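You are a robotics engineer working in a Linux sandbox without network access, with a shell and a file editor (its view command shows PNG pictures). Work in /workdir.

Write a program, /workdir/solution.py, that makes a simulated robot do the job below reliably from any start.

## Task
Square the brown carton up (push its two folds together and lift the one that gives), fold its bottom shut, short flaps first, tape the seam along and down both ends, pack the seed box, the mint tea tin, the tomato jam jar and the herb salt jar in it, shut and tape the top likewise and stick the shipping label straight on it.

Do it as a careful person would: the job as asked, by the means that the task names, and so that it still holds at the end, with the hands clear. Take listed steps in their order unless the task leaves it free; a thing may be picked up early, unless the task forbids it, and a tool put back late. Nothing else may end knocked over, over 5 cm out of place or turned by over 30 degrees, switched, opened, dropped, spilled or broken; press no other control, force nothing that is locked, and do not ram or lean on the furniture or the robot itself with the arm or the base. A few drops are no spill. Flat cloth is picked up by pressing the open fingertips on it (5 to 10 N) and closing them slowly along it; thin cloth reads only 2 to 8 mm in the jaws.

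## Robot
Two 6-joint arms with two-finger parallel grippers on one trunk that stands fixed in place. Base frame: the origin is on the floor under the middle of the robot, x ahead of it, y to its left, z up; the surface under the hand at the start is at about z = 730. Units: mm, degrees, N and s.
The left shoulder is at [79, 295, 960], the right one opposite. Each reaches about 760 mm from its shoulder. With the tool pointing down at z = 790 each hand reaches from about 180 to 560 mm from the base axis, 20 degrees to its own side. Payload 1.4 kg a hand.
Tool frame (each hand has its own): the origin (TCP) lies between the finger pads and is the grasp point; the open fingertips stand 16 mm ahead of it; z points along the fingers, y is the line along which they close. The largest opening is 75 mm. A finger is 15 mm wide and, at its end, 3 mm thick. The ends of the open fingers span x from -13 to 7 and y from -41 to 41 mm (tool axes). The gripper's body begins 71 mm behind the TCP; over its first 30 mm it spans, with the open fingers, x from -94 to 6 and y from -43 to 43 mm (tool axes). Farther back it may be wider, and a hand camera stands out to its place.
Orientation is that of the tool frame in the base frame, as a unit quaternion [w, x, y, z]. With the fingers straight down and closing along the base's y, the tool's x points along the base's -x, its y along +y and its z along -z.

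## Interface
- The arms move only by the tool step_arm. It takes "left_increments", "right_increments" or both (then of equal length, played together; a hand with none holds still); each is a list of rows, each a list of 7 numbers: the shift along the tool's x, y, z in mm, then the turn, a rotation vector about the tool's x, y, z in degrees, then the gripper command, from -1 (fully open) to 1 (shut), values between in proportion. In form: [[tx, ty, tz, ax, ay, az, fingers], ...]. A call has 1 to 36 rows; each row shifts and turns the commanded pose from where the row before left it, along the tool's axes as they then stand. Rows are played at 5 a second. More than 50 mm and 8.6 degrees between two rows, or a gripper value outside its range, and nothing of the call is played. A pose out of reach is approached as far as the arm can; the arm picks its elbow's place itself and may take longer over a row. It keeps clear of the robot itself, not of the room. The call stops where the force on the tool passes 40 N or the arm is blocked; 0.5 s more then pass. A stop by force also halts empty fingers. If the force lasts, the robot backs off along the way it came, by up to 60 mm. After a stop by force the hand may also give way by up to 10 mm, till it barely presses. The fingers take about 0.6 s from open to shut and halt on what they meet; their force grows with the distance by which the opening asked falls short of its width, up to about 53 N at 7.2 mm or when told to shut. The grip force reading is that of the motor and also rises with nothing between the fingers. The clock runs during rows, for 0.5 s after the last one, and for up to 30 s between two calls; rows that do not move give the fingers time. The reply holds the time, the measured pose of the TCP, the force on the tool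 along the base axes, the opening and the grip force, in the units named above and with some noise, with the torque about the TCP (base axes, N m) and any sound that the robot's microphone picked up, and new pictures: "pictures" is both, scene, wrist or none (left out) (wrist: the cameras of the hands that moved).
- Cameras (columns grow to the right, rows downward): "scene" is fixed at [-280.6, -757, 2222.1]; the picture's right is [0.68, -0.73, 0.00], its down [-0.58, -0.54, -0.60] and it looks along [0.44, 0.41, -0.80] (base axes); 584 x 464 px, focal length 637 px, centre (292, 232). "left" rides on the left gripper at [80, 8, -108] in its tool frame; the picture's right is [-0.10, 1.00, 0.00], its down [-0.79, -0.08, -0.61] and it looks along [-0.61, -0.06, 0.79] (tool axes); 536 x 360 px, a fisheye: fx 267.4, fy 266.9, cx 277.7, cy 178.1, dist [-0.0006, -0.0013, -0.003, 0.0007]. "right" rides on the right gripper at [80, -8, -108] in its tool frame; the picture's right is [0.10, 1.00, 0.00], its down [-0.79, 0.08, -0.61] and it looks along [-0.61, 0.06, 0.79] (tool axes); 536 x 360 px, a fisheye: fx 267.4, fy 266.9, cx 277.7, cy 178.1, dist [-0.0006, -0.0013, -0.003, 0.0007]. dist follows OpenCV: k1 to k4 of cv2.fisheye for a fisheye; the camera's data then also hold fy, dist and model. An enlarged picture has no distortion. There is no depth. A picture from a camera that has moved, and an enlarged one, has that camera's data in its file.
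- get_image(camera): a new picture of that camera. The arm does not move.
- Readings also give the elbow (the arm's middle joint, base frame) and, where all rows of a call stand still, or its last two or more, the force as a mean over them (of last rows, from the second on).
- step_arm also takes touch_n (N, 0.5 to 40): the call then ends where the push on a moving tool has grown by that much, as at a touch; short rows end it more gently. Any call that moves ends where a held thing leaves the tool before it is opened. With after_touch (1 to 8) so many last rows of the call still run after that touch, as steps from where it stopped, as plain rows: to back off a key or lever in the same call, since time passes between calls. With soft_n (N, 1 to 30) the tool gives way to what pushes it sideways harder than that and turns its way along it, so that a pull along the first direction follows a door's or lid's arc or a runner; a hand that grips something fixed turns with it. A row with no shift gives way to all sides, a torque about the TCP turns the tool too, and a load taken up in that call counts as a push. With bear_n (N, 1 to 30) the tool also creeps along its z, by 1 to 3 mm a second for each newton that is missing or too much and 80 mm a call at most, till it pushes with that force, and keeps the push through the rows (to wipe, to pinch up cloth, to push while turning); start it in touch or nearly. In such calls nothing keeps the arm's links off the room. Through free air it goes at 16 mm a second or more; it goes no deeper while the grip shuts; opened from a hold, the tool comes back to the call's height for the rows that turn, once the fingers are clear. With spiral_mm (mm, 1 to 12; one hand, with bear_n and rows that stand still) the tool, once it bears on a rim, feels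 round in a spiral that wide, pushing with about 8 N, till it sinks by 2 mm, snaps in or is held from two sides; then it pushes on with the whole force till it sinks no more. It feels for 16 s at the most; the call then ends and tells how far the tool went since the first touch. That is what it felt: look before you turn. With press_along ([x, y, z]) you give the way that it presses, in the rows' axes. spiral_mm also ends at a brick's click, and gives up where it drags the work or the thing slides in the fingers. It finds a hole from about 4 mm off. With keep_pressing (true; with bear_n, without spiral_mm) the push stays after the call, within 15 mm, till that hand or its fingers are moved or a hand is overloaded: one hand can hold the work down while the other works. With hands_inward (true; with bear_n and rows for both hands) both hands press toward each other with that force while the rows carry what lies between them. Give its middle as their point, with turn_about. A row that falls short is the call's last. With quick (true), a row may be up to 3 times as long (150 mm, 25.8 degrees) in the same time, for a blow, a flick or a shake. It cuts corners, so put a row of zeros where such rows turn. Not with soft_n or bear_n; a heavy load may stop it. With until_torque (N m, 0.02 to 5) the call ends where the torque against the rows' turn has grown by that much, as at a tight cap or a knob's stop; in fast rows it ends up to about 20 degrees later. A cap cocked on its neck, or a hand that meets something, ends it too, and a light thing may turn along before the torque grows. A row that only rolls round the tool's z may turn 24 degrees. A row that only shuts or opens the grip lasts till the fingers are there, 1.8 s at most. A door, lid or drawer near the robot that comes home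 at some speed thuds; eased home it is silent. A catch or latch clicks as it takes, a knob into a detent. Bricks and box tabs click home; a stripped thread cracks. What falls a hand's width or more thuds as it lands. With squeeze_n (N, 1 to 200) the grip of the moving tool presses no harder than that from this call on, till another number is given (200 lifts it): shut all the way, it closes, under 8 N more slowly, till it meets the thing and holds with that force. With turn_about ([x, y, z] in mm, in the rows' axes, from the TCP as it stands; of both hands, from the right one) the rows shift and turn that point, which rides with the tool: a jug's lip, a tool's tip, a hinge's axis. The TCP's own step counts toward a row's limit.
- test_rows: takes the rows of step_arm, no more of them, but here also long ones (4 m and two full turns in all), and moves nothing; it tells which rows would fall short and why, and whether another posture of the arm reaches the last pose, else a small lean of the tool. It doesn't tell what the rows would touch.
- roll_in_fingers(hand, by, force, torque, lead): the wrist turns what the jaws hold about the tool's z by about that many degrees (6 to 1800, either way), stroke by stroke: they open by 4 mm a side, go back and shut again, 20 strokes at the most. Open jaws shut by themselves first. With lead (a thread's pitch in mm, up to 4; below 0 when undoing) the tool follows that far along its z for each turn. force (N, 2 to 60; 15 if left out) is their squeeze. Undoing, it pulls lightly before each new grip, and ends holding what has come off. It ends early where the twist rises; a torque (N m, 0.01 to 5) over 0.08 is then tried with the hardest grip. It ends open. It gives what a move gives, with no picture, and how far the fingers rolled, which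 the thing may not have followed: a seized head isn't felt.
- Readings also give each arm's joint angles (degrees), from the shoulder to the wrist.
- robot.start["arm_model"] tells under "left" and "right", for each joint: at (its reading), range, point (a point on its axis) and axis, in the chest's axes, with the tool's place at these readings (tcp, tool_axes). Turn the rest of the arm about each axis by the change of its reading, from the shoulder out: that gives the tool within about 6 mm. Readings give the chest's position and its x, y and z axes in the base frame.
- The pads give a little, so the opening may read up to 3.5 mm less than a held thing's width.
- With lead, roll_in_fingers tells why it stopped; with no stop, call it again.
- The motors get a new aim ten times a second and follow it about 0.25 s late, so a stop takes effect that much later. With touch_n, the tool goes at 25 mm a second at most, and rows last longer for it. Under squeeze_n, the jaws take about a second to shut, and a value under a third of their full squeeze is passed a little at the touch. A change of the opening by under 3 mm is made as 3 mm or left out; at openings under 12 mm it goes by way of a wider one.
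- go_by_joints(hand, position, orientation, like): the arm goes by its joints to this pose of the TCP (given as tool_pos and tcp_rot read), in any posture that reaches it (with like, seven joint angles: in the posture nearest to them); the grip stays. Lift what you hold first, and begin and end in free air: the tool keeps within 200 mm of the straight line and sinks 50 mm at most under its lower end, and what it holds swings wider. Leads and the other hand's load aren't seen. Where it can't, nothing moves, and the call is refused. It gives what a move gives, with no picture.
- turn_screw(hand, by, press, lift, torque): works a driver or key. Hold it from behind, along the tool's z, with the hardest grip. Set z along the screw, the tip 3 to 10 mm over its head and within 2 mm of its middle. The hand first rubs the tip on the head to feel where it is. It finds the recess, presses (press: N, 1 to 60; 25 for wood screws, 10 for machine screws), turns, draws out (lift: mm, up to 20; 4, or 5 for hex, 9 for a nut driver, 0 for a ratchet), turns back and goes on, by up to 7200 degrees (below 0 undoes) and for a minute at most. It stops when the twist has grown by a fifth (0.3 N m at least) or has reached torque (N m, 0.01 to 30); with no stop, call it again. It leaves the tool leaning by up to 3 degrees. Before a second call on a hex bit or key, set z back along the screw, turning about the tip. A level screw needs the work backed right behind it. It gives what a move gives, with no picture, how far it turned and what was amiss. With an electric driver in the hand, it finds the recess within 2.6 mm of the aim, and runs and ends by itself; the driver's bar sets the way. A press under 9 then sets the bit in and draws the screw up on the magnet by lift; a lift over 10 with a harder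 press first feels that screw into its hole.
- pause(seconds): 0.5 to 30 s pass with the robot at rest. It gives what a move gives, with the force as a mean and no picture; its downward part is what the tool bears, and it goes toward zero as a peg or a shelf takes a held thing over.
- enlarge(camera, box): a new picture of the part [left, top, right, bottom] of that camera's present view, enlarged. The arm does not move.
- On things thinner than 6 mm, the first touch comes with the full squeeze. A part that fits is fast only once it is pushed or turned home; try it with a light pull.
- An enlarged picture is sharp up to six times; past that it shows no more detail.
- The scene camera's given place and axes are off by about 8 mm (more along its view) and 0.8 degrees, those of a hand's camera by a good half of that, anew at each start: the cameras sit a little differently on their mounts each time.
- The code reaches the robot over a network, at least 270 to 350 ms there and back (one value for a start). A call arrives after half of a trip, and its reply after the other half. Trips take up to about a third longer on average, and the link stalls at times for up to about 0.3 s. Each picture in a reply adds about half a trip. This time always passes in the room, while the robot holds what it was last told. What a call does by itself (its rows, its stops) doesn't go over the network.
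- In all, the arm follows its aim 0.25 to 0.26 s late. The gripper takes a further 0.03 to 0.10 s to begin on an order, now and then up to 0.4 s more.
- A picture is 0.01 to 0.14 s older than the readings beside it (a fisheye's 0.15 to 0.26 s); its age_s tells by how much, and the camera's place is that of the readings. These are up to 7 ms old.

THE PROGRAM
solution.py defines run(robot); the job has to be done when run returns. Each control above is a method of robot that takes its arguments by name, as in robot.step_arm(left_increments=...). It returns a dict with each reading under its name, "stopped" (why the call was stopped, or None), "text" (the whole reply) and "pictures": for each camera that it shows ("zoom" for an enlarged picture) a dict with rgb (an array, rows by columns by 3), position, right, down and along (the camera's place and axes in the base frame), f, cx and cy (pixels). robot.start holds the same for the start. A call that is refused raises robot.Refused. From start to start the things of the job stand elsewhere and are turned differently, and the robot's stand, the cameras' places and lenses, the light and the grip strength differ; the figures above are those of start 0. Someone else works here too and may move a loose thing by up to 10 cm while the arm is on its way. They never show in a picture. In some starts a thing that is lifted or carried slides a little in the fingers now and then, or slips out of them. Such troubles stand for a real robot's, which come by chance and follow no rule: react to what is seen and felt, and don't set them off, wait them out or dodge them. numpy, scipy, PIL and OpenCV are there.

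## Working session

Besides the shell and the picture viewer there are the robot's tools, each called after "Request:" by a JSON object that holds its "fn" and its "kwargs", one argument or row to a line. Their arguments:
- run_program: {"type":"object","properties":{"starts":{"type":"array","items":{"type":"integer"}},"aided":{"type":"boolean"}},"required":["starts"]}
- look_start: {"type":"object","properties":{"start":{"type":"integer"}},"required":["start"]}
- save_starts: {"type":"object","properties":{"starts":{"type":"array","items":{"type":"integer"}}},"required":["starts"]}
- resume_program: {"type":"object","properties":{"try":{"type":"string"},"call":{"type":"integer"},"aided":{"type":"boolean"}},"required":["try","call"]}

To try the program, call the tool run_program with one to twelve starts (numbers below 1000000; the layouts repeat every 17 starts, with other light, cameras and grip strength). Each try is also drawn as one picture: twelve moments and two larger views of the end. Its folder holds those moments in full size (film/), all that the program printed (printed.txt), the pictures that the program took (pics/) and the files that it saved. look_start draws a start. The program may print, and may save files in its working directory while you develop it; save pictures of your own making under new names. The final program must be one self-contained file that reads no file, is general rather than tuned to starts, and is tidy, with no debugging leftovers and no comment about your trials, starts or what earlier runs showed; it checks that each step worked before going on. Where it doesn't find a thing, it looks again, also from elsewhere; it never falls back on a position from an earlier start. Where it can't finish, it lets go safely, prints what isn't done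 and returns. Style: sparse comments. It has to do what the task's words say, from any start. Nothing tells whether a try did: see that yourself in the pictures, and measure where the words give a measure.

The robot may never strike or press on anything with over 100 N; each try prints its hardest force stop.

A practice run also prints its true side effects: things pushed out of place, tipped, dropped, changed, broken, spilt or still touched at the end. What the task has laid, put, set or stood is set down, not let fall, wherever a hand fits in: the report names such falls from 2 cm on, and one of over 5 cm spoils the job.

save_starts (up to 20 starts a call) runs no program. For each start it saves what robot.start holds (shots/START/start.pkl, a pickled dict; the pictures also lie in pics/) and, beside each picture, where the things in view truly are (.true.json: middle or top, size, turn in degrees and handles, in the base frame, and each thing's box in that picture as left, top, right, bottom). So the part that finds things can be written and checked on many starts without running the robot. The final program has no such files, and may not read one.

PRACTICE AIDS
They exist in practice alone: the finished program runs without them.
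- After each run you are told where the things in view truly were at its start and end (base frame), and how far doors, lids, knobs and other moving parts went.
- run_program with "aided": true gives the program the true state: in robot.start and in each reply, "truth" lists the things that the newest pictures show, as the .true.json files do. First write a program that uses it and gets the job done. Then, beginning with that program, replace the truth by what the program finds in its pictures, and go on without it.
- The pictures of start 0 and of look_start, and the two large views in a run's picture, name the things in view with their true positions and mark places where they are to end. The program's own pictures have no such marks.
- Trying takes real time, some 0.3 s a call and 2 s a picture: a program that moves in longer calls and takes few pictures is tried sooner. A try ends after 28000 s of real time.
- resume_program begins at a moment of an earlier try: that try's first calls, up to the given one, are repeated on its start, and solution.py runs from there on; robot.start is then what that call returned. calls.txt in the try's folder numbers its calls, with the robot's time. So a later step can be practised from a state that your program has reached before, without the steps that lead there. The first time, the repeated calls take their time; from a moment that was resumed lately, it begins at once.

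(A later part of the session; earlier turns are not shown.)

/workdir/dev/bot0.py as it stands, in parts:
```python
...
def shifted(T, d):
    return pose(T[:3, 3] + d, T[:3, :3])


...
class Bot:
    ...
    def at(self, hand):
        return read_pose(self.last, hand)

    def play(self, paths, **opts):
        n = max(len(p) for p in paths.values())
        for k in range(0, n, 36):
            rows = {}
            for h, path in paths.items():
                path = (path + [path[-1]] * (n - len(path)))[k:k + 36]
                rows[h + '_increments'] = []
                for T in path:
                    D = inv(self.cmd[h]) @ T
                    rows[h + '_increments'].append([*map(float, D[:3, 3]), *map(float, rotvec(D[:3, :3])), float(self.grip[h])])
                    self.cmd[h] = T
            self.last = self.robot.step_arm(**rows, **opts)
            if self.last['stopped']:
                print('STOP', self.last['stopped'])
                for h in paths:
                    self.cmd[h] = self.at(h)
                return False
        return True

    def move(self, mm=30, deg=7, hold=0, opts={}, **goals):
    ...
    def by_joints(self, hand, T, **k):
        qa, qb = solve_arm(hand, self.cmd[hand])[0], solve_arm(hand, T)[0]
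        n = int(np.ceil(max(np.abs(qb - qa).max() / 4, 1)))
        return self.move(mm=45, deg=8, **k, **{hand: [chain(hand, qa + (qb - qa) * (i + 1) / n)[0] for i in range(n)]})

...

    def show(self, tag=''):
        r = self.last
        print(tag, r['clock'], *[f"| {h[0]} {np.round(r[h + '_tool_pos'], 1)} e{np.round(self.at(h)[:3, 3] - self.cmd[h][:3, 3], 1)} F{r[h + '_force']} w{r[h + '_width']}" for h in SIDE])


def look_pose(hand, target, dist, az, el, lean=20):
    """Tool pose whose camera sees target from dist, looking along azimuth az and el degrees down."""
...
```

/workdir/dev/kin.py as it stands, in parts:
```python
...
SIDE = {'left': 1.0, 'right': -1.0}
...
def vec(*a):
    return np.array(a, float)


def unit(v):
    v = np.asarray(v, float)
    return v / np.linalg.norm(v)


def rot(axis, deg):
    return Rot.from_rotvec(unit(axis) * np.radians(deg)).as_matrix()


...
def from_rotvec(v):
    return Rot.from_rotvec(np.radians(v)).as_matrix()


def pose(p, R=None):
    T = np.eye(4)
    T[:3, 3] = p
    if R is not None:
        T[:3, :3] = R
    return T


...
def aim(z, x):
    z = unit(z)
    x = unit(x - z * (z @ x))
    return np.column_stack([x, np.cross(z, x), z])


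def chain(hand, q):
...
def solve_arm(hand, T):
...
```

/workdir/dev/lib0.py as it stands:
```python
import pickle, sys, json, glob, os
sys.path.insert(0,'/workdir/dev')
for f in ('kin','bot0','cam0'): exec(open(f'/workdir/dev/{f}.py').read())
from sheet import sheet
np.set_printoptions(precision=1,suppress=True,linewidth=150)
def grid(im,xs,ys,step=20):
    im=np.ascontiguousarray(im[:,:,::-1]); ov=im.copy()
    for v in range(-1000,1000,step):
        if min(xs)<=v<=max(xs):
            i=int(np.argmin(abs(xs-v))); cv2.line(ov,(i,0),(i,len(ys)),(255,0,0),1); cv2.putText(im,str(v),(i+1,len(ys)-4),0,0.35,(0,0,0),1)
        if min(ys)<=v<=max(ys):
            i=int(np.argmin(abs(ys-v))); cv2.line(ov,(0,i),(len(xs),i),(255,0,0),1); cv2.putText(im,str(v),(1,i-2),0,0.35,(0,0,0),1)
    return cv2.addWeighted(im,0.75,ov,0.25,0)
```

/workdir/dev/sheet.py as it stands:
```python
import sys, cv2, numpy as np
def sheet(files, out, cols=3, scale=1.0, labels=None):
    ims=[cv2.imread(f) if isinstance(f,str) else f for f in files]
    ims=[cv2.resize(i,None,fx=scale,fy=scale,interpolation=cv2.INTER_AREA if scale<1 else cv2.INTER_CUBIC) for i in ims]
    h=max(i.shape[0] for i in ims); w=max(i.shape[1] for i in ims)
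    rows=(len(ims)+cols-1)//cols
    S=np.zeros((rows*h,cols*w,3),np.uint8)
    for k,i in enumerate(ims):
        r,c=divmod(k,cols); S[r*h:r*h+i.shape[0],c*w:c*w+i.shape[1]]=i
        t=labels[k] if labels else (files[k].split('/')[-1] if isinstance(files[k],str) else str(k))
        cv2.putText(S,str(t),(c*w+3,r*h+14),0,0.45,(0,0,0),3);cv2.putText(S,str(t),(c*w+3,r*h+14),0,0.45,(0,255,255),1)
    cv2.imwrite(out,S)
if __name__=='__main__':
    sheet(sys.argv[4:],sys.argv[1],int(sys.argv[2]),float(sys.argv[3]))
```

View /workdir/dev/v/a.png

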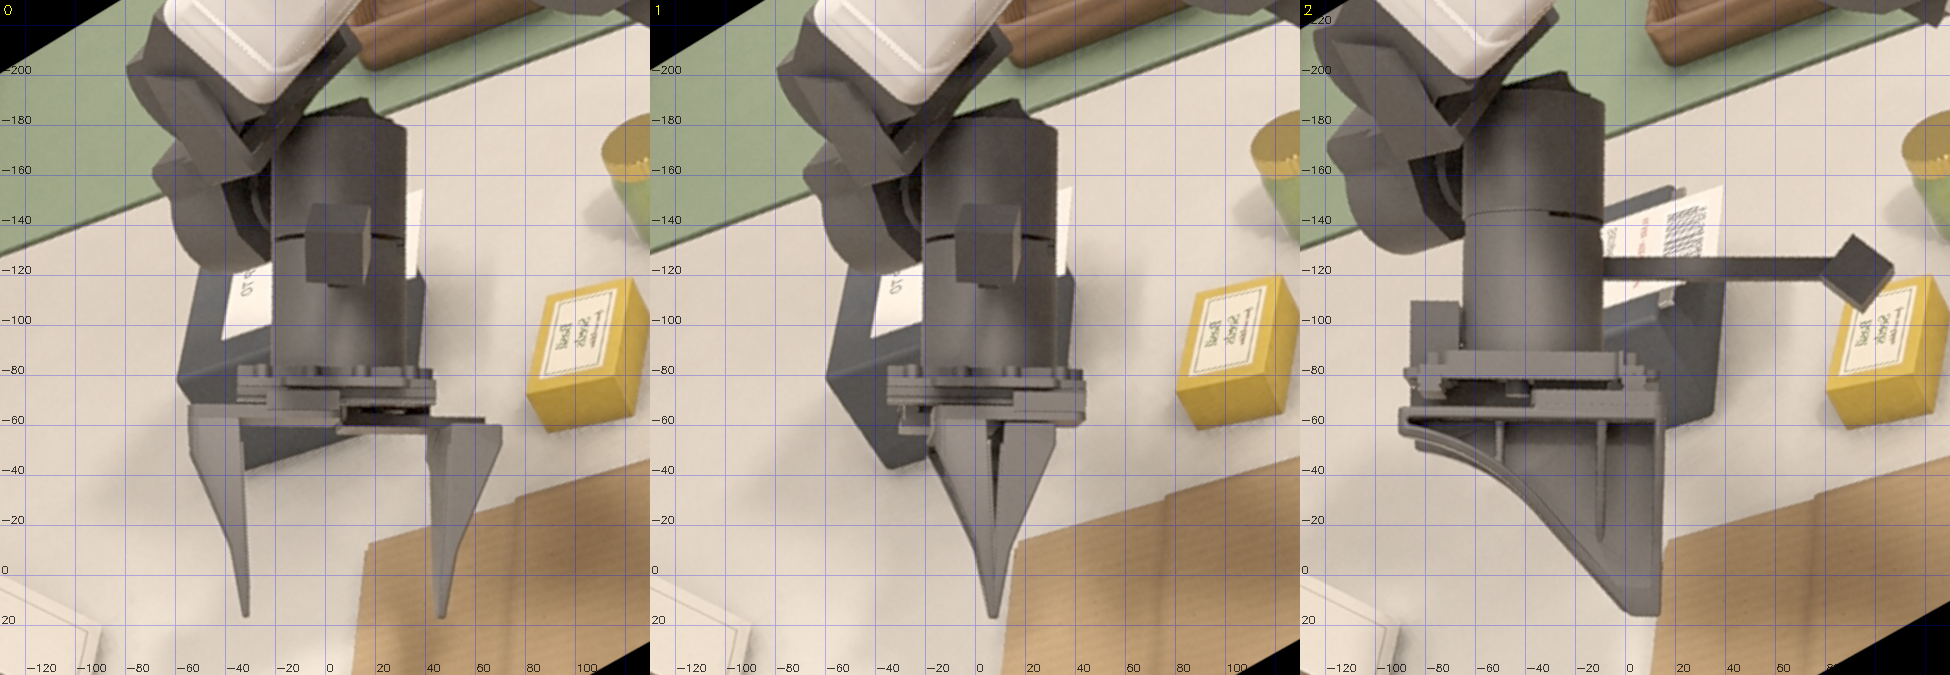

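```bash
cd /workdir
cat > dev/exp.py <<'E'

import pickle
np.set_printoptions(precision=1,suppress=True,linewidth=150)
DOWN=aim(-Z,-X)
def truth(b,cam='scene',tag='',zoom=None):
    r=b.robot.get_image(camera=cam) if zoom is None else b.robot.enlarge(camera=cam,box=zoom)
    T={t['name'].replace('brown carton','c').replace(' flap','').replace(' ','_'):t for t in r['truth']}
    b.T=getattr(b,'T',{}); b.T.update(T)
    s=''
    for n,t in T.items():
        if n=='c' or 'gun' in n or 'label' in n and 'ship' in n and getattr(b,'lab',0): s+=f" {n}:{t['centre']},y{t['yaw']},t{t['tilt']}"
        elif 'now' in t: s+=f" {n[2]}{n.split('_')[2][0]}={t['now']:.0f}"
    print(tag,s)
    return r
E
cat > /tmp/t.py <<'E'
def run(robot):
    b=Bot(robot)
    x=410; yl=-22; yr=-412
    RL=lambda t: rot(X,-t)@DOWN
    RR=lambda t: rot(X,t)@DOWN
    L=lambda y,z,t: pose(vec(x,y,z)-RL(t)@vec(0,-3,16),RL(t))
    R=lambda y,z,t: pose(vec(x,y,z)-RR(t)@vec(0,-37.5,16),RR(t))
    b.grip['left']=1
    b.move(left=L(yl+12,850,10),right=R(yr-12,850,25))
    b.move(left=L(yl+12,745,10),right=R(yr-12,745,25),hold=2)
    b.move(left=L(yl+12,731,10),right=R(yr-12,731,25),hold=3,mm=5);b.show()
    b.move(left=L(yl-2,731,10),right=R(yr+2,731,25),hold=3,mm=5);b.show();truth(b)
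    a0=2
    for a in (6,12,20,35,50,70,90):
        Ls,Rs=[],[]
        for t in np.linspace(a0,a,4)[1:]:
            sh=-70*max(0,t-20)/70
            Ls.append(L(yl-2+sh,731,10+t*0.25));Rs.append(R(yr+2+160*(1-np.cos(np.radians(t)))+sh,731+160*np.sin(np.radians(t))-t/15,25+t*0.1))
        b.move(left=Ls,right=Rs,hold=2,mm=8);b.show(a);truth(b);a0=a
    b.move(right=shifted(b.cmd['right'],vec(0,-40,10)),mm=8,hold=3);b.show();truth(b)
    b.move(right=shifted(b.cmd['right'],vec(0,-80,40)),mm=8,hold=3);b.show();truth(b)
    robot.pause(seconds=10);truth(b)
E
cat dev/kin.py dev/bot0.py dev/cam0.py dev/exp.py /tmp/t.py > solution.py
```

```text
(no output)
```

Request:
{"fn": "run_program", "kwargs": {
  "starts": [4],
  "aided": true
}}

```text
start 4: the program ran to its end; ended at 44 s after 25 calls; force stops 1, the hardest at 44 N; side effects: none; picture: runs/006_start4/film.png
truly, at the start (base frame, mm): brown carton middle [410.0, -137.0, 732.0], turned -90.0 degrees; seed box middle [415.0, 60.0, 745.0], turned -82.0 degrees; brown carton inside top [365.0, -137.0, 813.0], turned -90.0 degrees; mint tea tin middle [280.0, 249.0, 762.0], turned 134.0 degrees; tomato jam jar middle [281.0, 71.0, 761.0], turned -89.0 degrees; herb salt jar middle [371.0, 170.0, 759.0], turned 123.0 degrees; shipping label middle [545.0, 128.0, 805.0], turned -90.0 degrees; brown carton left bottom flap middle [323.0, -102.0, 738.0], turned to 0.0 degrees (shut 90.0, open 0.0); brown carton front bottom flap middle [319.0, -137.0, 732.0], turned to 0.0 degrees (shut 90.0, open 0.0); brown carton left wall middle [410.0, -102.0, 738.0], turned to 2.0 degrees (shut 90.0, open 0.0); brown carton back bottom flap middle [319.0, -297.0, 741.0], turned to 0.0 degrees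 (shut 90.0, open 0.0); brown carton left top flap middle [497.0, -102.0, 738.0], turned to 0.0 degrees (shut 90.0, open 0.0); brown carton back wall middle [410.0, -297.0, 741.0], turned to 178.0 degrees (shut 90.0, open 0.0); brown carton front top flap middle [501.0, -137.0, 732.0], turned to 0.0 degrees (shut 90.0, open 0.0); brown carton right bottom flap middle [323.0, -332.0, 735.0], turned to -0.0 degrees (shut 90.0, open 0.0); brown carton right wall middle [410.0, -332.0, 735.0], turned to 2.0 degrees (shut 90.0, open 0.0)
truly, at the end (base frame, mm): brown carton middle [410.0, -157.0, 732.0], turned -90.0 degrees; seed box middle [415.0, 60.0, 745.0], turned -82.0 degrees; brown carton inside top [366.0, -158.0, 813.0], turned -90.0 degrees; mint tea tin middle [280.0, 249.0, 762.0], turned 134.0 degrees; tomato jam jar middle [281.0, 71.0, 761.0], turned -89.0 degrees; herb salt jar middle [371.0, 170.0, 759.0], turned 123.0 degrees; shipping label middle [545.0, 128.0, 805.0], turned -90.0 degrees; brown carton left wall middle [410.0, -122.0, 738.0], turned to 2.0 degrees (shut 90.0, open 0.0); brown carton left bottom flap middle [323.0, -123.0, 738.0], turned to 0.0 degrees (shut 90.0, open 0.0); brown carton left top flap middle [497.0, -122.0, 738.0], turned to 0.0 degrees (shut 90.0, open 0.0); brown carton front bottom flap middle [319.0, -158.0, 732.0], turned to 0.0 degrees (shut 90.0, open 0.0); brown carton front top flap middle [502.0, -157.0, 732.0], turned to 0.0 degrees (shut 90.0, open 0.0); brown carton right wall middle [411.0, -353.0, 735.0], turned to 2.0 degrees (shut 90.0, open 0.0); brown carton back wall middle [411.0, -317.0, 741.0], turned to 178.0 degrees (shut 90.0, open 0.0); brown carton right top flap middle [499.0, -352.0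, 735.0], turned to -0.0 degrees (shut 90.0, open 0.0); brown carton right bottom flap middle [324.0, -353.0, 735.0], turned to -0.0 degrees (shut 90.0, open 0.0)
truly, parts that move: brown carton left bottom flap turns from 90 (shut) to 0 (open) degrees: 0 at the start, 0 to 0 on the way, 0 at the end; brown carton front bottom flap turns from 90 (shut) to 0 (open) degrees: 0 at the start, 0 to 0 on the way, 0 at the end; brown carton left wall turns from 90 (shut) to 0 (open) degrees: 2 at the start, 2 to 2 on the way, 2 at the end; brown carton back bottom flap turns from 90 (shut) to 0 (open) degrees: 0 at the start, 0 to 0 on the way, 0 at the end; brown carton left top flap turns from 90 (shut) to 0 (open) degrees: 0 at the start, 0 to 0 on the way, 0 at the end; brown carton back wall turns from 90 (shut) to 0 (open) degrees: 178 at the start, 178 to 178 on the way, 178 at the end; brown carton front top flap turns from 90 (shut) to 0 (open) degrees: 0 at the start, 0 to 0 on the way, 0 at the end; brown carton right bottom flap turns from 90 (shut) to 0 (open) degrees: -0 at the start, -0 to -0 on the way, -0 at the end

 9.0 | l [411.4 -16.6 747.5] e[1.4 1.7 1.3] F[-3.6, 3.2, 1.3] w0.0 | r [ 408.  -390.1  760.4] e[-2.  -7.3 -0.9] F[1.4, -5.1, 3.2] w75.1
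  c:[410.0, -138.0, 732.0],y-90.0,t0 rw=2 lw=2 bw=178 rb=-0 lt=0 lb=0 bb=0 bt=0 ft=0
6 11.5 | l [411.3 -16.2 747.5] e[1.3 1.7 1.4] F[3.7, -1.0, 4.6] w0.0 | r [ 408.7 -384.1  774.1] e[-1.3 -1.9 -3.9] F[1.4, -0.1, -1.2] w75.1
  c:[410.0, -138.0, 732.0],y-90.0,t0 rw=2 lw=2 bw=178 rb=-0 lt=0 lb=0 bb=0 bt=0 ft=0
12 13.7 | l [411.7 -16.  747.4] e[1.7 1.5 1.5] F[3.7, 0.4, 4.8] w0.0 | r [ 409.  -382.3  791.5] e[-1.  -2.4 -2.9] F[0.8, -0.5, -0.8] w75.1
  c:[410.0, -138.0, 732.0],y-90.0,t0 rw=2 lw=2 bw=178 rb=-0 lt=0 lb=0 bb=0 bt=0 ft=0
20 16.0 | l [411.9 -15.1 747.3] e[1.9 1.9 1.6] F[2.3, 0.1, 3.2] w0.0 | r [ 409.9 -377.   812.5] e[-0.1 -2.8 -3.2] F[3.1, -1.9, -1.8] w75.1
  c:[410.0, -138.0, 732.0],y-90.0,t0 lw=2 rw=2 bw=178 lt=0 lb=0 rt=-0 rb=-0 bt=0 bb=0
35 18.9 | l [410.7 -19.1 746.8] e[ 0.7 11.9  1.6] F[-1.0, 6.6, 9.4] w0.0 | r [ 408.9 -372.4  849.4] e[-1.1 -1.7 -3. ] F[0.5, -1.2, -1.4] w75.1
  c:[410.0, -140.0, 732.0],y-90.0,t0 lw=2 rw=2 lt=0 lb=0 bw=178 rb=-0 rt=-0 ft=0 fb=0
50 21.8 | l [409.3 -21.7 746.1] e[-0.7 23.4  1.5] F[-0.4, 13.0, 15.1] w0.0 | r [ 409.1 -361.3  879. ] e[-0.9 -2.9 -3.8] F[0.3, 0.0, -1.4] w75.1
  c:[410.0, -142.0, 732.0],y-90.0,t0 lw=2 lt=0 lb=0 rw=2 bw=178 ft=0 fb=0 rb=-0 rt=-0
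70 24.7 | l [408.1 -23.6 744.6] e[-1.9 40.4  0.8] F[1.9, 20.9, 28.0] w0.0 | r [ 410.5 -334.7  907.3] e[ 0.5 -3.3 -2.8] F[3.4, -1.8, -0.3] w75.1
  c:[410.0, -142.0, 732.0],y-90.0,t0 lw=2 lt=0 lb=0 ft=0 fb=0 bw=178 rw=2 bt=0 bb=0
STOP stopped in row 4 (left hand): the force on the tool passed its limit at 44 N (the readings are from after the stop); the commanded pose is now the measured one
90 26.8 | l [408.8 -26.1 747.4] e[0. 0. 0.] F[0.2, 0.2, 1.6] w0.0 | r [ 409.4 -323.9  913. ] e[0. 0. 0.] F[-2.5, 2.3, 0.4] w75.1
  c:[410.0, -157.0, 732.0],y-90.0,t0 lw=2 lb=0 lt=0 fb=0 ft=0 bw=178 rw=2 bb=0 bt=0
 29.9 | l [408.9 -25.7 747.2] e[ 0.1  0.4 -0.2] F[-1.4, 1.7, 3.6] w0.0 | r [ 411.8 -363.9  922.8] e[ 2.4  0.  -0.2] F[-3.9, 2.6, 0.1] w75.1
  c:[410.0, -157.0, 732.0],y-90.0,t0 lw=2 lb=0 lt=0 fb=0 ft=0 bw=178 rw=2 rt=-0 bt=0
 32.0 | l [408.9 -25.7 747.2] e[ 0.1  0.4 -0.2] F[0.8, 1.3, 3.9] w0.0 | r [ 412.  -385.5  932.1] e[  2.6  58.4 -30.9] F[2.3, -1.1, -0.2] w75.1
  c:[410.0, -157.0, 732.0],y-90.0,t0 lw=2 lb=0 lt=0 fb=0 ft=0 rw=2 bw=178 rt=-0 rb=-0
  c:[410.0, -157.0, 732.0],y-90.0,t0 lw=2 lb=0 lt=0 fb=0 ft=0 rw=2 bw=178 rt=-0 rb=-0
```

```bash
cd /workdir/runs/006_start4; head -3 printed.txt; ls pics | grep png | tr '\n' ' '; python3 -c "
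exec(open('/workdir/dev/lib0.py').read())
F=sorted(glob.glob('pics/*scene.png'))
sheet([cv2.imread(f)[150:440,150:480] for f in F[1:4]],'/workdir/dev/v/a.png',3,1.8)"
```

```text
 6.9 | l [410.5  -3.5 748.2] e[0.5 0.8 2. ] F[-1.3, 0.2, 0.7] w0.0 | r [ 409.7 -398.   763.1] e[-0.3 -1.2  1.8] F[-0.4, 0.2, 1.6] w75.1
 9.0 | l [411.4 -16.6 747.5] e[1.4 1.7 1.3] F[-3.6, 3.2, 1.3] w0.0 | r [ 408.  -390.1  760.4] e[-2.  -7.3 -0.9] F[1.4, -5.1, 3.2] w75.1
  c:[410.0, -138.0, 732.0],y-90.0,t0 rw=2 lw=2 bw=178 rb=-0 lt=0 lb=0 bb=0 bt=0 ft=0
000_left.png 000_right.png 000_scene.png 006_scene.png 008_scene.png 010_scene.png 012_scene.png 014_scene.png 016_scene.png 018_scene.png 020_scene.png 022_scene.png 024_scene.png 027_scene.png 
```

View /workdir/dev/v/a.png

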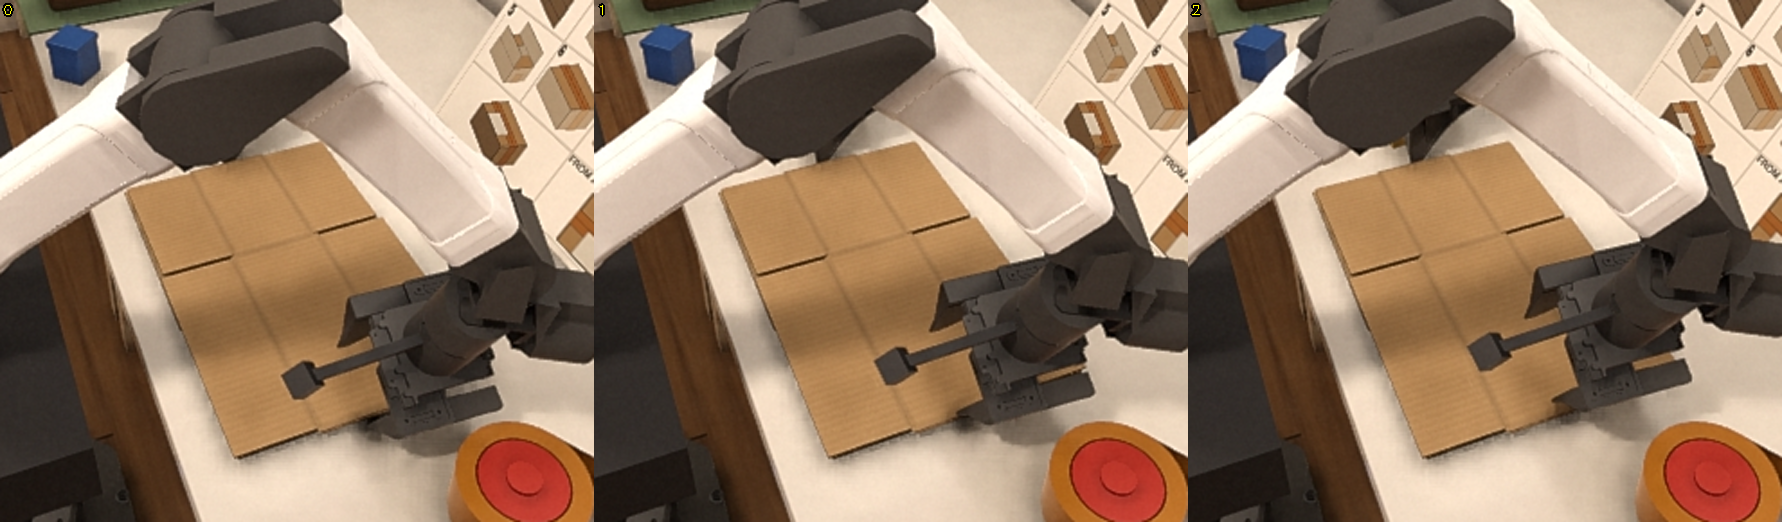

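```bash
cd /workdir; python3 - <<'E'
s=open('dev/bot0.py').read()
s=s.replace("""        n = max(len(p) for p in paths.values())
""","""        n = max(len(p) for p in paths.values())
        for h, p in paths.items():
            m = min((solve_arm(h, T) for T in p), key=lambda v: v[1])
            if m[1] < 0:
                print('IK!', h, m)
""",1)
s=s.replace("""    def show(""","""    def touch(self, hand, d, reach=30, force=6, step=3):
        d = unit(d)
        self.move(hold=2, **{hand: self.cmd[hand]})
        f0 = vec(*self.last[hand + '_mean force'])
        for k in range(int(reach / step)):
            self.move(hold=2, **{hand: shifted(self.cmd[hand], d * step)})
            f = -(vec(*self.last[hand + '_mean force']) - f0) @ d
            if f > force:
                return shifted(self.at(hand), -d * f / 9)

    def show(""",1)
open('dev/bot0.py','w').write(s)
E
cat > /tmp/t.py <<'E'
def run(robot):
    b=Bot(robot)
    x=410; yl=-22; yr=-412
    RL=lambda t: rot(X,-t)@DOWN
    RR=lambda t: rot(X,t)@rot(Y,-12)@DOWN
    L=lambda y,z,t: pose(vec(x,y,z+dl)-RL(t)@vec(0,-3,16),RL(t))
    R=lambda y,z,t: pose(vec(x,y,z+dr)-RR(t)@vec(5,-37.5,16),RR(t))
    b.grip['left']=1; dl=dr=0
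    b.move(left=L(yl+12,850,10),right=R(yr-12,850,25))
    b.move(left=L(yl+12,738,10),right=R(yr-12,738,25),hold=2)
    dl,dr=b.touch('left',-Z)[2,3]-L(0,730,10)[2,3],b.touch('right',-Z)[2,3]-R(0,730,25)[2,3];print(dl,dr)
    b.move(left=L(yl+12,738,10),right=R(yr-12,738,25),hold=1)
    b.move(left=L(yl+12,731.5,10),right=R(yr-12,731.5,25),hold=3,mm=5);b.show()
    b.move(left=L(yl-2,731.5,10),right=R(yr-2,731.5,25),hold=3,mm=5);b.show()
    for k in range(8):
        yr+=3
        b.move(right=R(yr-2,731.5,25),hold=2);b.show()
        if b.last['right_mean force'][1]<-9: break
    truth(b)
    a0=0
    for a in (6,12,20,35,50,70,90):
        Ls,Rs=[],[]
        for t in np.linspace(a0,a,4)[1:]:
            sh=-70*max(0,t-20)/70
            Ls.append(L(yl-2+sh,731.5,10+t*0.25));Rs.append(R(yr-2+160*(1-np.cos(np.radians(t)))+sh,731.5+160*np.sin(np.radians(t)),25+t*0.1))
        b.move(left=Ls,right=Rs,hold=2,mm=8);b.show(a);truth(b);a0=a
    b.move(right=shifted(b.cmd['right'],vec(0,-40,10)),mm=8,hold=3);b.show();truth(b)
    b.move(right=shifted(b.cmd['right'],vec(0,-80,40)),mm=8,hold=3);b.show();truth(b)
    robot.pause(seconds=10);truth(b)
E
cat dev/kin.py dev/bot0.py dev/cam0.py dev/exp.py /tmp/t.py > solution.py
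```

```text
(no output)
```

Request:
{"fn": "run_program", "kwargs": {
  "starts": [4],
  "aided": true
}}

```text
start 4: the program ran to its end; ended at 74 s after 45 calls; force stops 1, the hardest at 43 N; side effects: none; picture: runs/007_start4/film.png
truly, at the start (base frame, mm): brown carton middle [410.0, -137.0, 732.0], turned -90.0 degrees; seed box middle [415.0, 60.0, 745.0], turned -82.0 degrees; brown carton inside top [365.0, -137.0, 813.0], turned -90.0 degrees; mint tea tin middle [280.0, 249.0, 762.0], turned 134.0 degrees; tomato jam jar middle [281.0, 71.0, 761.0], turned -89.0 degrees; herb salt jar middle [371.0, 170.0, 759.0], turned 123.0 degrees; shipping label middle [545.0, 128.0, 805.0], turned -90.0 degrees; brown carton left bottom flap middle [323.0, -102.0, 738.0], turned to 0.0 degrees (shut 90.0, open 0.0); brown carton front bottom flap middle [319.0, -137.0, 732.0], turned to 0.0 degrees (shut 90.0, open 0.0); brown carton left wall middle [410.0, -102.0, 738.0], turned to 2.0 degrees (shut 90.0, open 0.0); brown carton back bottom flap middle [319.0, -297.0, 741.0], turned to 0.0 degrees (shut 90.0, open 0.0); brown carton left top flap middle [497.0, -102.0, 738.0], turned to 0.0 degrees (shut 90.0, open 0.0); brown carton back wall middle [410.0, -297.0, 741.0], turned to 178.0 degrees (shut 90.0, open 0.0); brown carton front top flap middle [501.0, -137.0, 732.0], turned to 0.0 degrees (shut 90.0, open 0.0); brown carton right bottom flap middle [323.0, -332.0, 735.0], turned to -0.0 degrees (shut 90.0, open 0.0); brown carton right wall middle [410.0, -332.0, 735.0], turned to 2.0 degrees (shut 90.0, open 0.0)
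truly, at the end (base frame, mm): brown carton middle [411.0, -145.0, 732.0], turned -89.0 degrees; seed box middle [415.0, 60.0, 745.0], turned -82.0 degrees; brown carton inside top [367.0, -146.0, 813.0], turned -89.0 degrees; mint tea tin middle [280.0, 249.0, 762.0], turned 134.0 degrees; tomato jam jar middle [281.0, 71.0, 761.0], turned -89.0 degrees; herb salt jar middle [371.0, 170.0, 759.0], turned 123.0 degrees; shipping label middle [545.0, 128.0, 805.0], turned -90.0 degrees; brown carton left wall middle [411.0, -110.0, 738.0], turned to 2.0 degrees (shut 90.0, open 0.0); brown carton left bottom flap middle [324.0, -112.0, 738.0], turned to 0.2 degrees (shut 90.0, open 0.0); brown carton left top flap middle [498.0, -109.0, 738.0], turned to 0.2 degrees (shut 90.0, open 0.0); brown carton front bottom flap middle [320.0, -147.0, 732.0], turned to 0.1 degrees (shut 90.0, open 0.0); brown carton front top flap middle [503.0, -144.0, 732.0], turned to 0.1 degrees (shut 90.0, open 0.0); label feeder middle [571.0, 128.0, 767.0], turned -90.0 degrees; red tape gun middle [444.0, -550.0, 759.0], turned 5.0 degrees; brown carton right wall middle [414.0, -341.0, 735.0], turned to 2.0 degrees (shut 90.0, open 0.0); brown carton back wall middle [413.0, -305.0, 741.0], turned to 178.0 degrees (shut 90.0, open 0.0)
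truly, parts that move: brown carton left bottom flap turns from 90 (shut) to 0 (open) degrees: 0 at the start, 0 to 0.2 on the way, 0.2 at the end; brown carton front bottom flap turns from 90 (shut) to 0 (open) degrees: 0 at the start, 0 to 0.1 on the way, 0.1 at the end; brown carton left wall turns from 90 (shut) to 0 (open) degrees: 2 at the start, 2 to 2 on the way, 2 at the end; brown carton back bottom flap turns from 90 (shut) to 0 (open) degrees: 0 at the start, 0 to 0 on the way, 0 at the end; brown carton left top flap turns from 90 (shut) to 0 (open) degrees: 0 at the start, 0 to 0.2 on the way, 0.2 at the end; brown carton back wall turns from 90 (shut) to 0 (open) degrees: 178 at the start, 178 to 178 on the way, 178 at the end; brown carton front top flap turns from 90 (shut) to 0 (open) degrees: 0 at the start, 0 to 0.1 on the way, 0.1 at the end; brown carton right bottom flap turns from 90 (shut) to 0 (open) degrees: -0 at the start, -0 to -0 on the way, -0 at the end
 -0.7 -16.   -3.3] F[0.4, -7.6, 5.5] w75.1
  c:[410.0, -137.0, 732.0],y-90.0,t0 rw=2 lw=2 bw=178 rb=-0 lt=0 lb=0 bb=0 bt=0 ft=0
6 39.4 | l [408.8 -13.1 748.4] e[-1.2  4.8 -0.2] F[3.6, 0.4, 3.5] w0.0 | r [ 413.8 -377.   772.6] e[  2.2 -14.5  -7.2] F[0.5, -3.5, -1.8] w75.1
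  c:[411.0, -134.0, 735.0],y-89.0,t2 rw=2 lw=2 bw=178 rb=-0 lb=0 lt=0 bb=0 bt=0 fb=0
12 41.7 | l [408.8 -12.8 748.2] e[-1.2  4.7 -0.2] F[3.7, 0.3, 4.2] w0.0 | r [ 413.9 -376.   788.8] e[  2.3 -15.8  -7.8] F[0.3, -3.4, -2.3] w75.1
  c:[411.0, -134.0, 740.0],y-89.0,t4 rw=2 lw=2 bw=178 rb=-0 lb=0 lt=0 bb=0 bt=0 fb=0
20 43.9 | l [409.  -12.4 748. ] e[-1.   4.6 -0.2] F[3.3, -0.3, 2.4] w0.0 | r [ 415.5 -372.8  810.2] e[  3.9 -18.3  -8.3] F[0.5, -5.8, -1.7] w75.1
  c:[411.0, -133.0, 746.0],y-89.0,t7 rw=2 lw=2 bw=178 rb=-0 lb=0 lt=0 bb=0 bt=0 fb=0
35 46.9 | l [407.8 -13.6 747.4] e[-2.2 17.4 -0.3] F[4.1, 6.0, 9.3] w0.0 | r [ 414.1 -367.7  847.7] e[  2.5 -16.6  -8.5] F[0.6, -3.5, -2.0] w75.1
  c:[411.0, -132.0, 757.0],y-89.0,t13 rw=2 lw=2 bw=178 rb=-0 lb=0 lt=0 bb=0 bt=0 fb=0
50 49.7 | l [407.  -15.  746.5] e[-3.  30.1 -0.6] F[-0.5, 13.6, 15.2] w0.0 | r [ 414.2 -352.6  880.6] e[  2.6 -13.9  -7. ] F[0.8, -4.4, -0.1] w75.1
  c:[411.0, -129.0, 770.0],y-89.0,t19 rw=2 lw=2 bw=178 rb=-0 lb=0 lt=0 bb=0 bt=0 fb=0
70 52.6 | l [405.5 -17.  745.3] e[-4.5 47.  -1. ] F[3.4, 20.9, 27.9] w0.0 | r [ 412.3 -317.6  912.3] e[ 0.7 -5.8 -3.9] F[2.2, -2.7, 0.6] w75.1
  c:[410.0, -123.0, 785.0],y-89.0,t28 rw=2 bw=178 lw=2 rb=-0 rt=-0 bb=0 bt=0 lb=0 lt=0
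STOP stopped in row 4 (left hand): the force on the tool passed its limit at 43 N (the readings are from after the stop); the commanded pose is now the measured one
90 54.5 | l [406.5 -19.2 747.6] e[0. 0. 0.] F[-0.6, -0.5, 0.8] w0.0 | r [ 412.2 -309.7  916.5] e[0. 0. 0.] F[-2.4, 0.0, -0.7] w75.1
  c:[411.0, -133.0, 791.0],y-89.0,t31 rw=2 bw=178 lw=2 rb=-0 rt=-0 bb=0 bt=0 lb=0 lt=0
 57.6 | l [406.3 -18.7 747.4] e[-0.2  0.5 -0.2] F[0.0, 0.4, 2.9] w0.0 | r [ 412.9 -351.7  926.1] e[ 0.7 -2.  -0.4] F[-2.3, 2.3, -0.7] w75.1
  c:[411.0, -134.0, 782.0],y-90.0,t26 rw=2 lw=2 bw=178 rb=-0 lb=0 lt=0 bt=0 bb=0 fb=0
 62.1 | l [406.3 -18.7 747.4] e[-0.2  0.5 -0.2] F[-1.0, 2.0, 4.0] w0.0 | r [ 414.2 -430.5  967.9] e[ 2.  -0.8  1.4] F[-3.7, 2.3, -0.8] w75.1
  c:[411.0, -145.0, 732.0],y-89.0,t0 lw=2 lb=0 lt=0 fb=0 ft=0 red_tape_gun:[444.0, -550.0, 759.0],y5.0,t0 rw=2 bw=178
  c:[411.0, -145.0, 732.0],y-89.0,t0 lw=2 lb=0 lt=0 fb=0 ft=0 red_tape_gun:[444.0, -550.0, 759.0],y5.0,t0 rw=2 bw=178
```

```bash
cd /workdir/runs/007_start4; head -12 printed.txt;  python3 -c "
exec(open('/workdir/dev/lib0.py').read())
F=sorted(glob.glob('pics/*scene.png'))
sheet([cv2.imread(f)[100:440,150:480] for f in (F[1],F[5],F[9])],'/workdir/dev/v/a.png',3,1.5)"
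```

```text
2.0095760403610257 0.33561066404308804
 23.6 | l [409.1  -3.7 750.8] e[-0.9  0.6  2.1] F[-2.6, 1.6, 0.7] w0.0 | r [ 410.  -398.6  764.1] e[-1.6 -1.5  1.3] F[-0.4, 0.7, 0.3] w75.1
 25.6 | l [410.9 -17.6 749.7] e[0.9 0.7 1. ] F[-3.7, 3.7, 0.5] w0.0 | r [ 409.  -391.2  761.6] e[-2.6 -4.1 -1.2] F[0.8, -4.2, 3.1] w75.1
 27.1 | l [410.9 -17.7 749.7] e[0.9 0.6 1. ] F[-3.7, 3.5, 0.3] w0.0 | r [ 409.  -390.7  761.3] e[-2.6 -6.6 -1.5] F[0.8, -4.4, 3.2] w75.1
 28.5 | l [410.9 -17.7 749.6] e[0.9 0.6 0.9] F[-3.5, 2.5, 1.0] w0.0 | r [ 409.9 -385.5  761.8] e[-1.7 -4.4 -1. ] F[0.7, -1.7, -0.1] w75.1
 30.0 | l [410.7 -17.5 749.6] e[0.7 0.8 0.9] F[-2.3, 2.4, 0.8] w0.0 | r [ 410.1 -384.5  761.1] e[-1.5 -6.4 -1.7] F[1.2, -4.1, 3.2] w75.1
 31.4 | l [410.3 -16.6 749.3] e[0.3 1.7 0.6] F[-2.7, 2.7, 0.4] w0.0 | r [ 410.3 -382.6  761. ] e[-1.3 -7.5 -1.8] F[1.0, -4.2, 2.1] w75.1
 32.8 | l [410.2 -16.2 749.2] e[0.2 2.1 0.5] F[-2.7, 2.7, 1.1] w0.0 | r [ 411.  -381.9  760.8] e[-0.6 -9.8 -2. ] F[1.4, -5.3, 2.9] w75.1
 34.2 | l [409.9 -15.8 749.4] e[-0.1  2.5  0.7] F[-1.9, 2.5, 1.9] w0.0 | r [ 410.9 -380.7  760.3] e[ -0.7 -11.6  -2.5] F[0.7, -6.2, 3.9] w75.1
 35.7 | l [409.8 -15.6 749.4] e[-0.2  2.7  0.7] F[-0.3, 2.6, 2.5] w0.0 | r [ 410.8 -380.1  760.1] e[ -0.8 -14.   -2.7] F[1.2, -7.1, 4.5] w75.1
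 37.1 | l [409.7 -15.3 749.4] e[-0.3  3.   0.7] F[-1.5, 2.3, 1.5] w0.0 | r [ 410.9 -379.1  759.5] e[ -0.7 -16.   -3.3] F[0.4, -7.6, 5.5] w75.1
  c:[410.0, -137.0, 732.0],y-90.0,t0 rw=2 lw=2 bw=178 rb=-0 lt=0 lb=0 bb=0 bt=0 ft=0
```

View /workdir/dev/v/a.png

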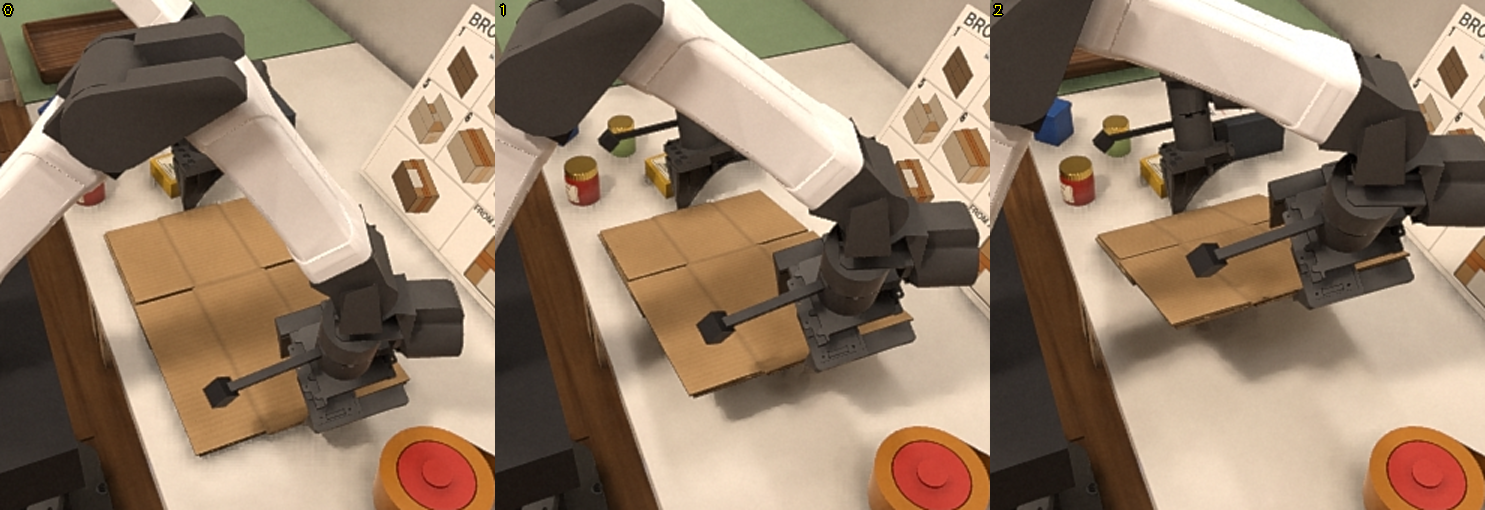

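```bash
cd /workdir
cat >> dev/exp.py <<'E'
class Log:
    def __init__(s,robot): s.r=robot; s.start=robot.start; s.Refused=robot.Refused; s.L=[]; s.b=None
    def __getattr__(s,n):
        def f(**k):
            r=getattr(s.r,n)(**k); s.L.append((n,{h:T.copy() for h,T in s.b.cmd.items()},r)); return r
        return f
def run(robot):
    g=Log(robot); b=g.b=Bot(g)
    try: main(b)
    finally: pickle.dump((robot.start,g.L),open('log.pkl','wb'))
E
cat > /tmp/t.py <<'E'
def main(b):
    rng=np.random.default_rng(1)
    b.by_joints('left',pose((300,380,1000),DOWN))
    b.grip['right']=1
    for p,R in (((340,-460,0),rot(Z,-20)@DOWN),((600,-380,0),rot(Y,-35)@rot(Z,60)@DOWN)):
        T=pose(vec(p[0],p[1],738)-R@vec(0,0,16),R)
        b.by_joints('right',shifted(T,120*Z)); b.move(right=T,hold=2)
        T=b.touch('right',-Z)
        for k in range(14):
            d=vec(*rng.uniform(-12,12,2),-rng.uniform(6,12))
            b.move(right=pose(T[:3,3]+d,from_rotvec(rng.uniform(-3,3,3))@R),hold=4,mm=10)
        b.move(right=shifted(T,120*Z))
    for h in ('right','left'):
      b.grip[h]=-1
      s=SIDE[h]
      n=0
      while n<26:
        tgt=vec(rng.uniform(380,640),rng.uniform(-330,-20),760)
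        m=look_pose(h,tgt,rng.uniform(250,420),rng.uniform(-50,50)-s*35,rng.uniform(30,95))
        if m is None: continue
        T=m[1]@pose((0,0,0),rot(Z,rng.uniform(-40,40)))
        if solve_arm(h,T)[1]<5 or T[2,3]<880 or T[0,3]>560 or T[0,3]<230: continue
        n+=1
        b.by_joints(h,T,hold=4); b.robot.get_image(camera=h)
      b.by_joints(h,pose((250,s*450,1000),DOWN))
E
cat dev/kin.py dev/bot0.py dev/cam0.py dev/exp.py /tmp/t.py > solution.py
```

```text
(no output)
```

Request:
{"fn": "run_program", "kwargs": {
  "starts": [4]
}}

```text
start 4: the program ran to its end; ended at 416 s after 162 calls; force stops 1, the hardest at 41 N; side effects: none; picture: runs/008_start4/film.png
truly, at the start (base frame, mm): brown carton middle [410.0, -137.0, 732.0], turned -90.0 degrees; seed box middle [415.0, 60.0, 745.0], turned -82.0 degrees; brown carton inside top [365.0, -137.0, 813.0], turned -90.0 degrees; mint tea tin middle [280.0, 249.0, 762.0], turned 134.0 degrees; tomato jam jar middle [281.0, 71.0, 761.0], turned -89.0 degrees; herb salt jar middle [371.0, 170.0, 759.0], turned 123.0 degrees; shipping label middle [545.0, 128.0, 805.0], turned -90.0 degrees; brown carton left bottom flap middle [323.0, -102.0, 738.0], turned to 0.0 degrees (shut 90.0, open 0.0); brown carton front bottom flap middle [319.0, -137.0, 732.0], turned to 0.0 degrees (shut 90.0, open 0.0); brown carton left wall middle [410.0, -102.0, 738.0], turned to 2.0 degrees (shut 90.0, open 0.0); brown carton back bottom flap middle [319.0, -297.0, 741.0], turned to 0.0 degrees (shut 90.0, open 0.0); brown carton left top flap middle [497.0, -102.0, 738.0], turned to 0.0 degrees (shut 90.0, open 0.0); brown carton back wall middle [410.0, -297.0, 741.0], turned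 to 178.0 degrees (shut 90.0, open 0.0); brown carton front top flap middle [501.0, -137.0, 732.0], turned to 0.0 degrees (shut 90.0, open 0.0); brown carton right bottom flap middle [323.0, -332.0, 735.0], turned to -0.0 degrees (shut 90.0, open 0.0); brown carton right wall middle [410.0, -332.0, 735.0], turned to 2.0 degrees (shut 90.0, open 0.0)
truly, at the end (base frame, mm): seed box middle [415.0, 60.0, 745.0], turned -82.0 degrees; brown carton inside top [365.0, -137.0, 813.0], turned -90.0 degrees; mint tea tin middle [280.0, 249.0, 762.0], turned 134.0 degrees; tomato jam jar middle [281.0, 71.0, 761.0], turned -89.0 degrees; herb salt jar middle [371.0, 170.0, 759.0], turned 123.0 degrees; shipping label middle [545.0, 128.0, 805.0], turned -90.0 degrees; brown carton right bottom flap middle [323.0, -332.0, 735.0], turned to -0.0 degrees (shut 90.0, open 0.0); brown carton back bottom flap middle [319.0, -297.0, 741.0], turned to 0.0 degrees (shut 90.0, open 0.0); wooden tray middle [430.0, 546.0, 747.0], turned -90.0 degrees; brown carton right wall middle [410.0, -332.0, 735.0], turned to 2.0 degrees (shut 90.0, open 0.0); red tape gun middle [444.0, -550.0, 759.0], turned 5.0 degrees; brown carton back wall middle [410.0, -297.0, 741.0], turned to 178.0 degrees (shut 90.0, open 0.0); brown carton right top flap middle [498.0, -332.0, 735.0], turned to -0.0 degrees (shut 90.0, open 0.0); brown carton back top flap middle [501.0, -297.0, 741.0], turned to 0.0 degrees (shut 90.0, open 0.0); brown carton front bottom flap middle [319.0, -137.0, 732.0], turned to 0.0 degrees (shut 90.0, open 0.0); brown carton left bottom flap middle [323.0, -102.0, 738.0], turned to 0.0 degrees (shut 90.0, open 0.0)
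truly, parts that move: brown carton left bottom flap turns from 90 (shut) to 0 (open) degrees: 0 at the start, 0 to 0 on the way, 0 at the end; brown carton front bottom flap turns from 90 (shut) to 0 (open) degrees: 0 at the start, 0 to 0 on the way, 0 at the end; brown carton left wall turns from 90 (shut) to 0 (open) degrees: 2 at the start, 2 to 2 on the way, 2 at the end; brown carton back bottom flap turns from 90 (shut) to 0 (open) degrees: 0 at the start, 0 to 0 on the way, 0 at the end; brown carton left top flap turns from 90 (shut) to 0 (open) degrees: 0 at the start, 0 to 0 on the way, 0 at the end; brown carton back wall turns from 90 (shut) to 0 (open) degrees: 178 at the start, 178 to 178 on the way, 178 at the end; brown carton front top flap turns from 90 (shut) to 0 (open) degrees: 0 at the start, 0 to 0 on the way, 0 at the end; brown carton right bottom flap turns from 90 (shut) to 0 (open) degrees: -0 at the start, -0 to -0 on the way, -0 at the end
STOP stopped in row 4 (right hand): the force on the tool passed its limit at 41 N (the readings are from after the stop); the commanded pose is now the measured one
```

```bash
cd /workdir; cat >> dev/kin.py <<'E'


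def jacobian(hand, q):
    T, joints = chain(hand, q)
    return np.array([[*np.cross(a, T[:3, 3] - p) / 1000, *a] for p, a in joints]).T
E
python3 -c "
exec(open('dev/lib0.py').read())
st,L=pickle.load(open('runs/008_start4/log.pkl','rb'))
D=[];TT=[]
for n,c,r in L[:50]:
    if n!='step_arm' or r['stopped'] or r['right_tool_pos'][2]>760: continue
    q=np.delete(r['right_joint angles'],2); qc=solve_arm('right',c['right'])[0]
    tau=-jacobian('right',q).T@vec(*r['right_mean force'],*r['right_ft_torque'])
    D.append(np.radians(qc-q));TT.append(tau)
D=np.array(D);TT=np.array(TT)
np.set_printoptions(precision=2)
for j in range(6):
    A=np.c_[D[:,j],np.ones(len(D))];k=np.linalg.lstsq(A,TT[:,j],rcond=None)[0];print(j,k,np.std(TT[:,j]),np.std(TT[:,j]-A@k))
for d,t in list(zip(D,TT))[3::3]: print(np.degrees(d),t)
F=sorted(glob.glob('runs/008_start4/pics/*t.png'))[2:]
sheet(F[::5][:8],'dev/v/a.png',4,0.8)
"
```

```text
0 [208.8   -0.35] 0.7076000656478826 0.4002789580375447
1 [363.54  -0.05] 3.0275202276496045 1.5522087457136404
2 [153.01   1.29] 1.3255242839747525 1.0938449704424376
3 [17.12  0.09] 0.5252757669605049 0.29825207750382493
4 [13.8  -0.04] 0.3614366687305368 0.140635302592103
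5 [7.51 0.02] 0.10514167408549334 0.06179980773075644
[ 0.02  0.19  0.2  -0.39 -0.5  -0.38] [ 0.08  0.24  0.1  -0.06 -0.07 -0.03]
[ 0.02  0.79  0.28 -1.27 -0.5  -0.38] [ 0.08  4.11  1.9  -0.45 -0.17  0.01]
[-0.16  0.85  0.59 -0.51 -1.89 -0.07] [ 0.1   6.01  3.75  0.07 -0.25  0.05]
[-0.18  0.96  0.31 -2.43  1.04 -1.1 ] [-0.7   5.39  2.23 -0.92  0.31 -0.1 ]
[ 0.14  1.1   0.63 -0.47 -1.02 -0.26] [-0.    7.13  4.63  0.2  -0.15 -0.01]
[ 0.24  1.11  0.68 -1.19  0.24 -0.64] [ 0.04  7.17  4.47  0.01  0.07 -0.08]
[ 0.12  0.29  0.21 -0.79 -0.22 -0.53] [-0.02  0.5   0.26  0.07 -0.05  0.03]
[ 0.12  0.57  0.1  -1.06 -0.22 -0.53] [ 0.21  1.82  0.19 -0.19 -0.2  -0.02]
[-0.04 -0.09  0.52  2.38 -1.63  0.93] [-0.02  3.14  2.36  1.07 -0.2   0.23]
[-0.39  1.09 -0.22 -1.26 -0.43 -0.05] [-1.86  7.7   1.05 -0.65 -0.12 -0.14]
[ 0.05  1.36 -0.19 -2.52 -2.93 -0.38] [ 0.12 10.01  1.49 -0.85 -0.93 -0.09]
[-0.13  1.33 -0.14 -2.61 -2.27 -1.49] [-0.98  9.51  1.03 -0.78 -0.48 -0.19]
```

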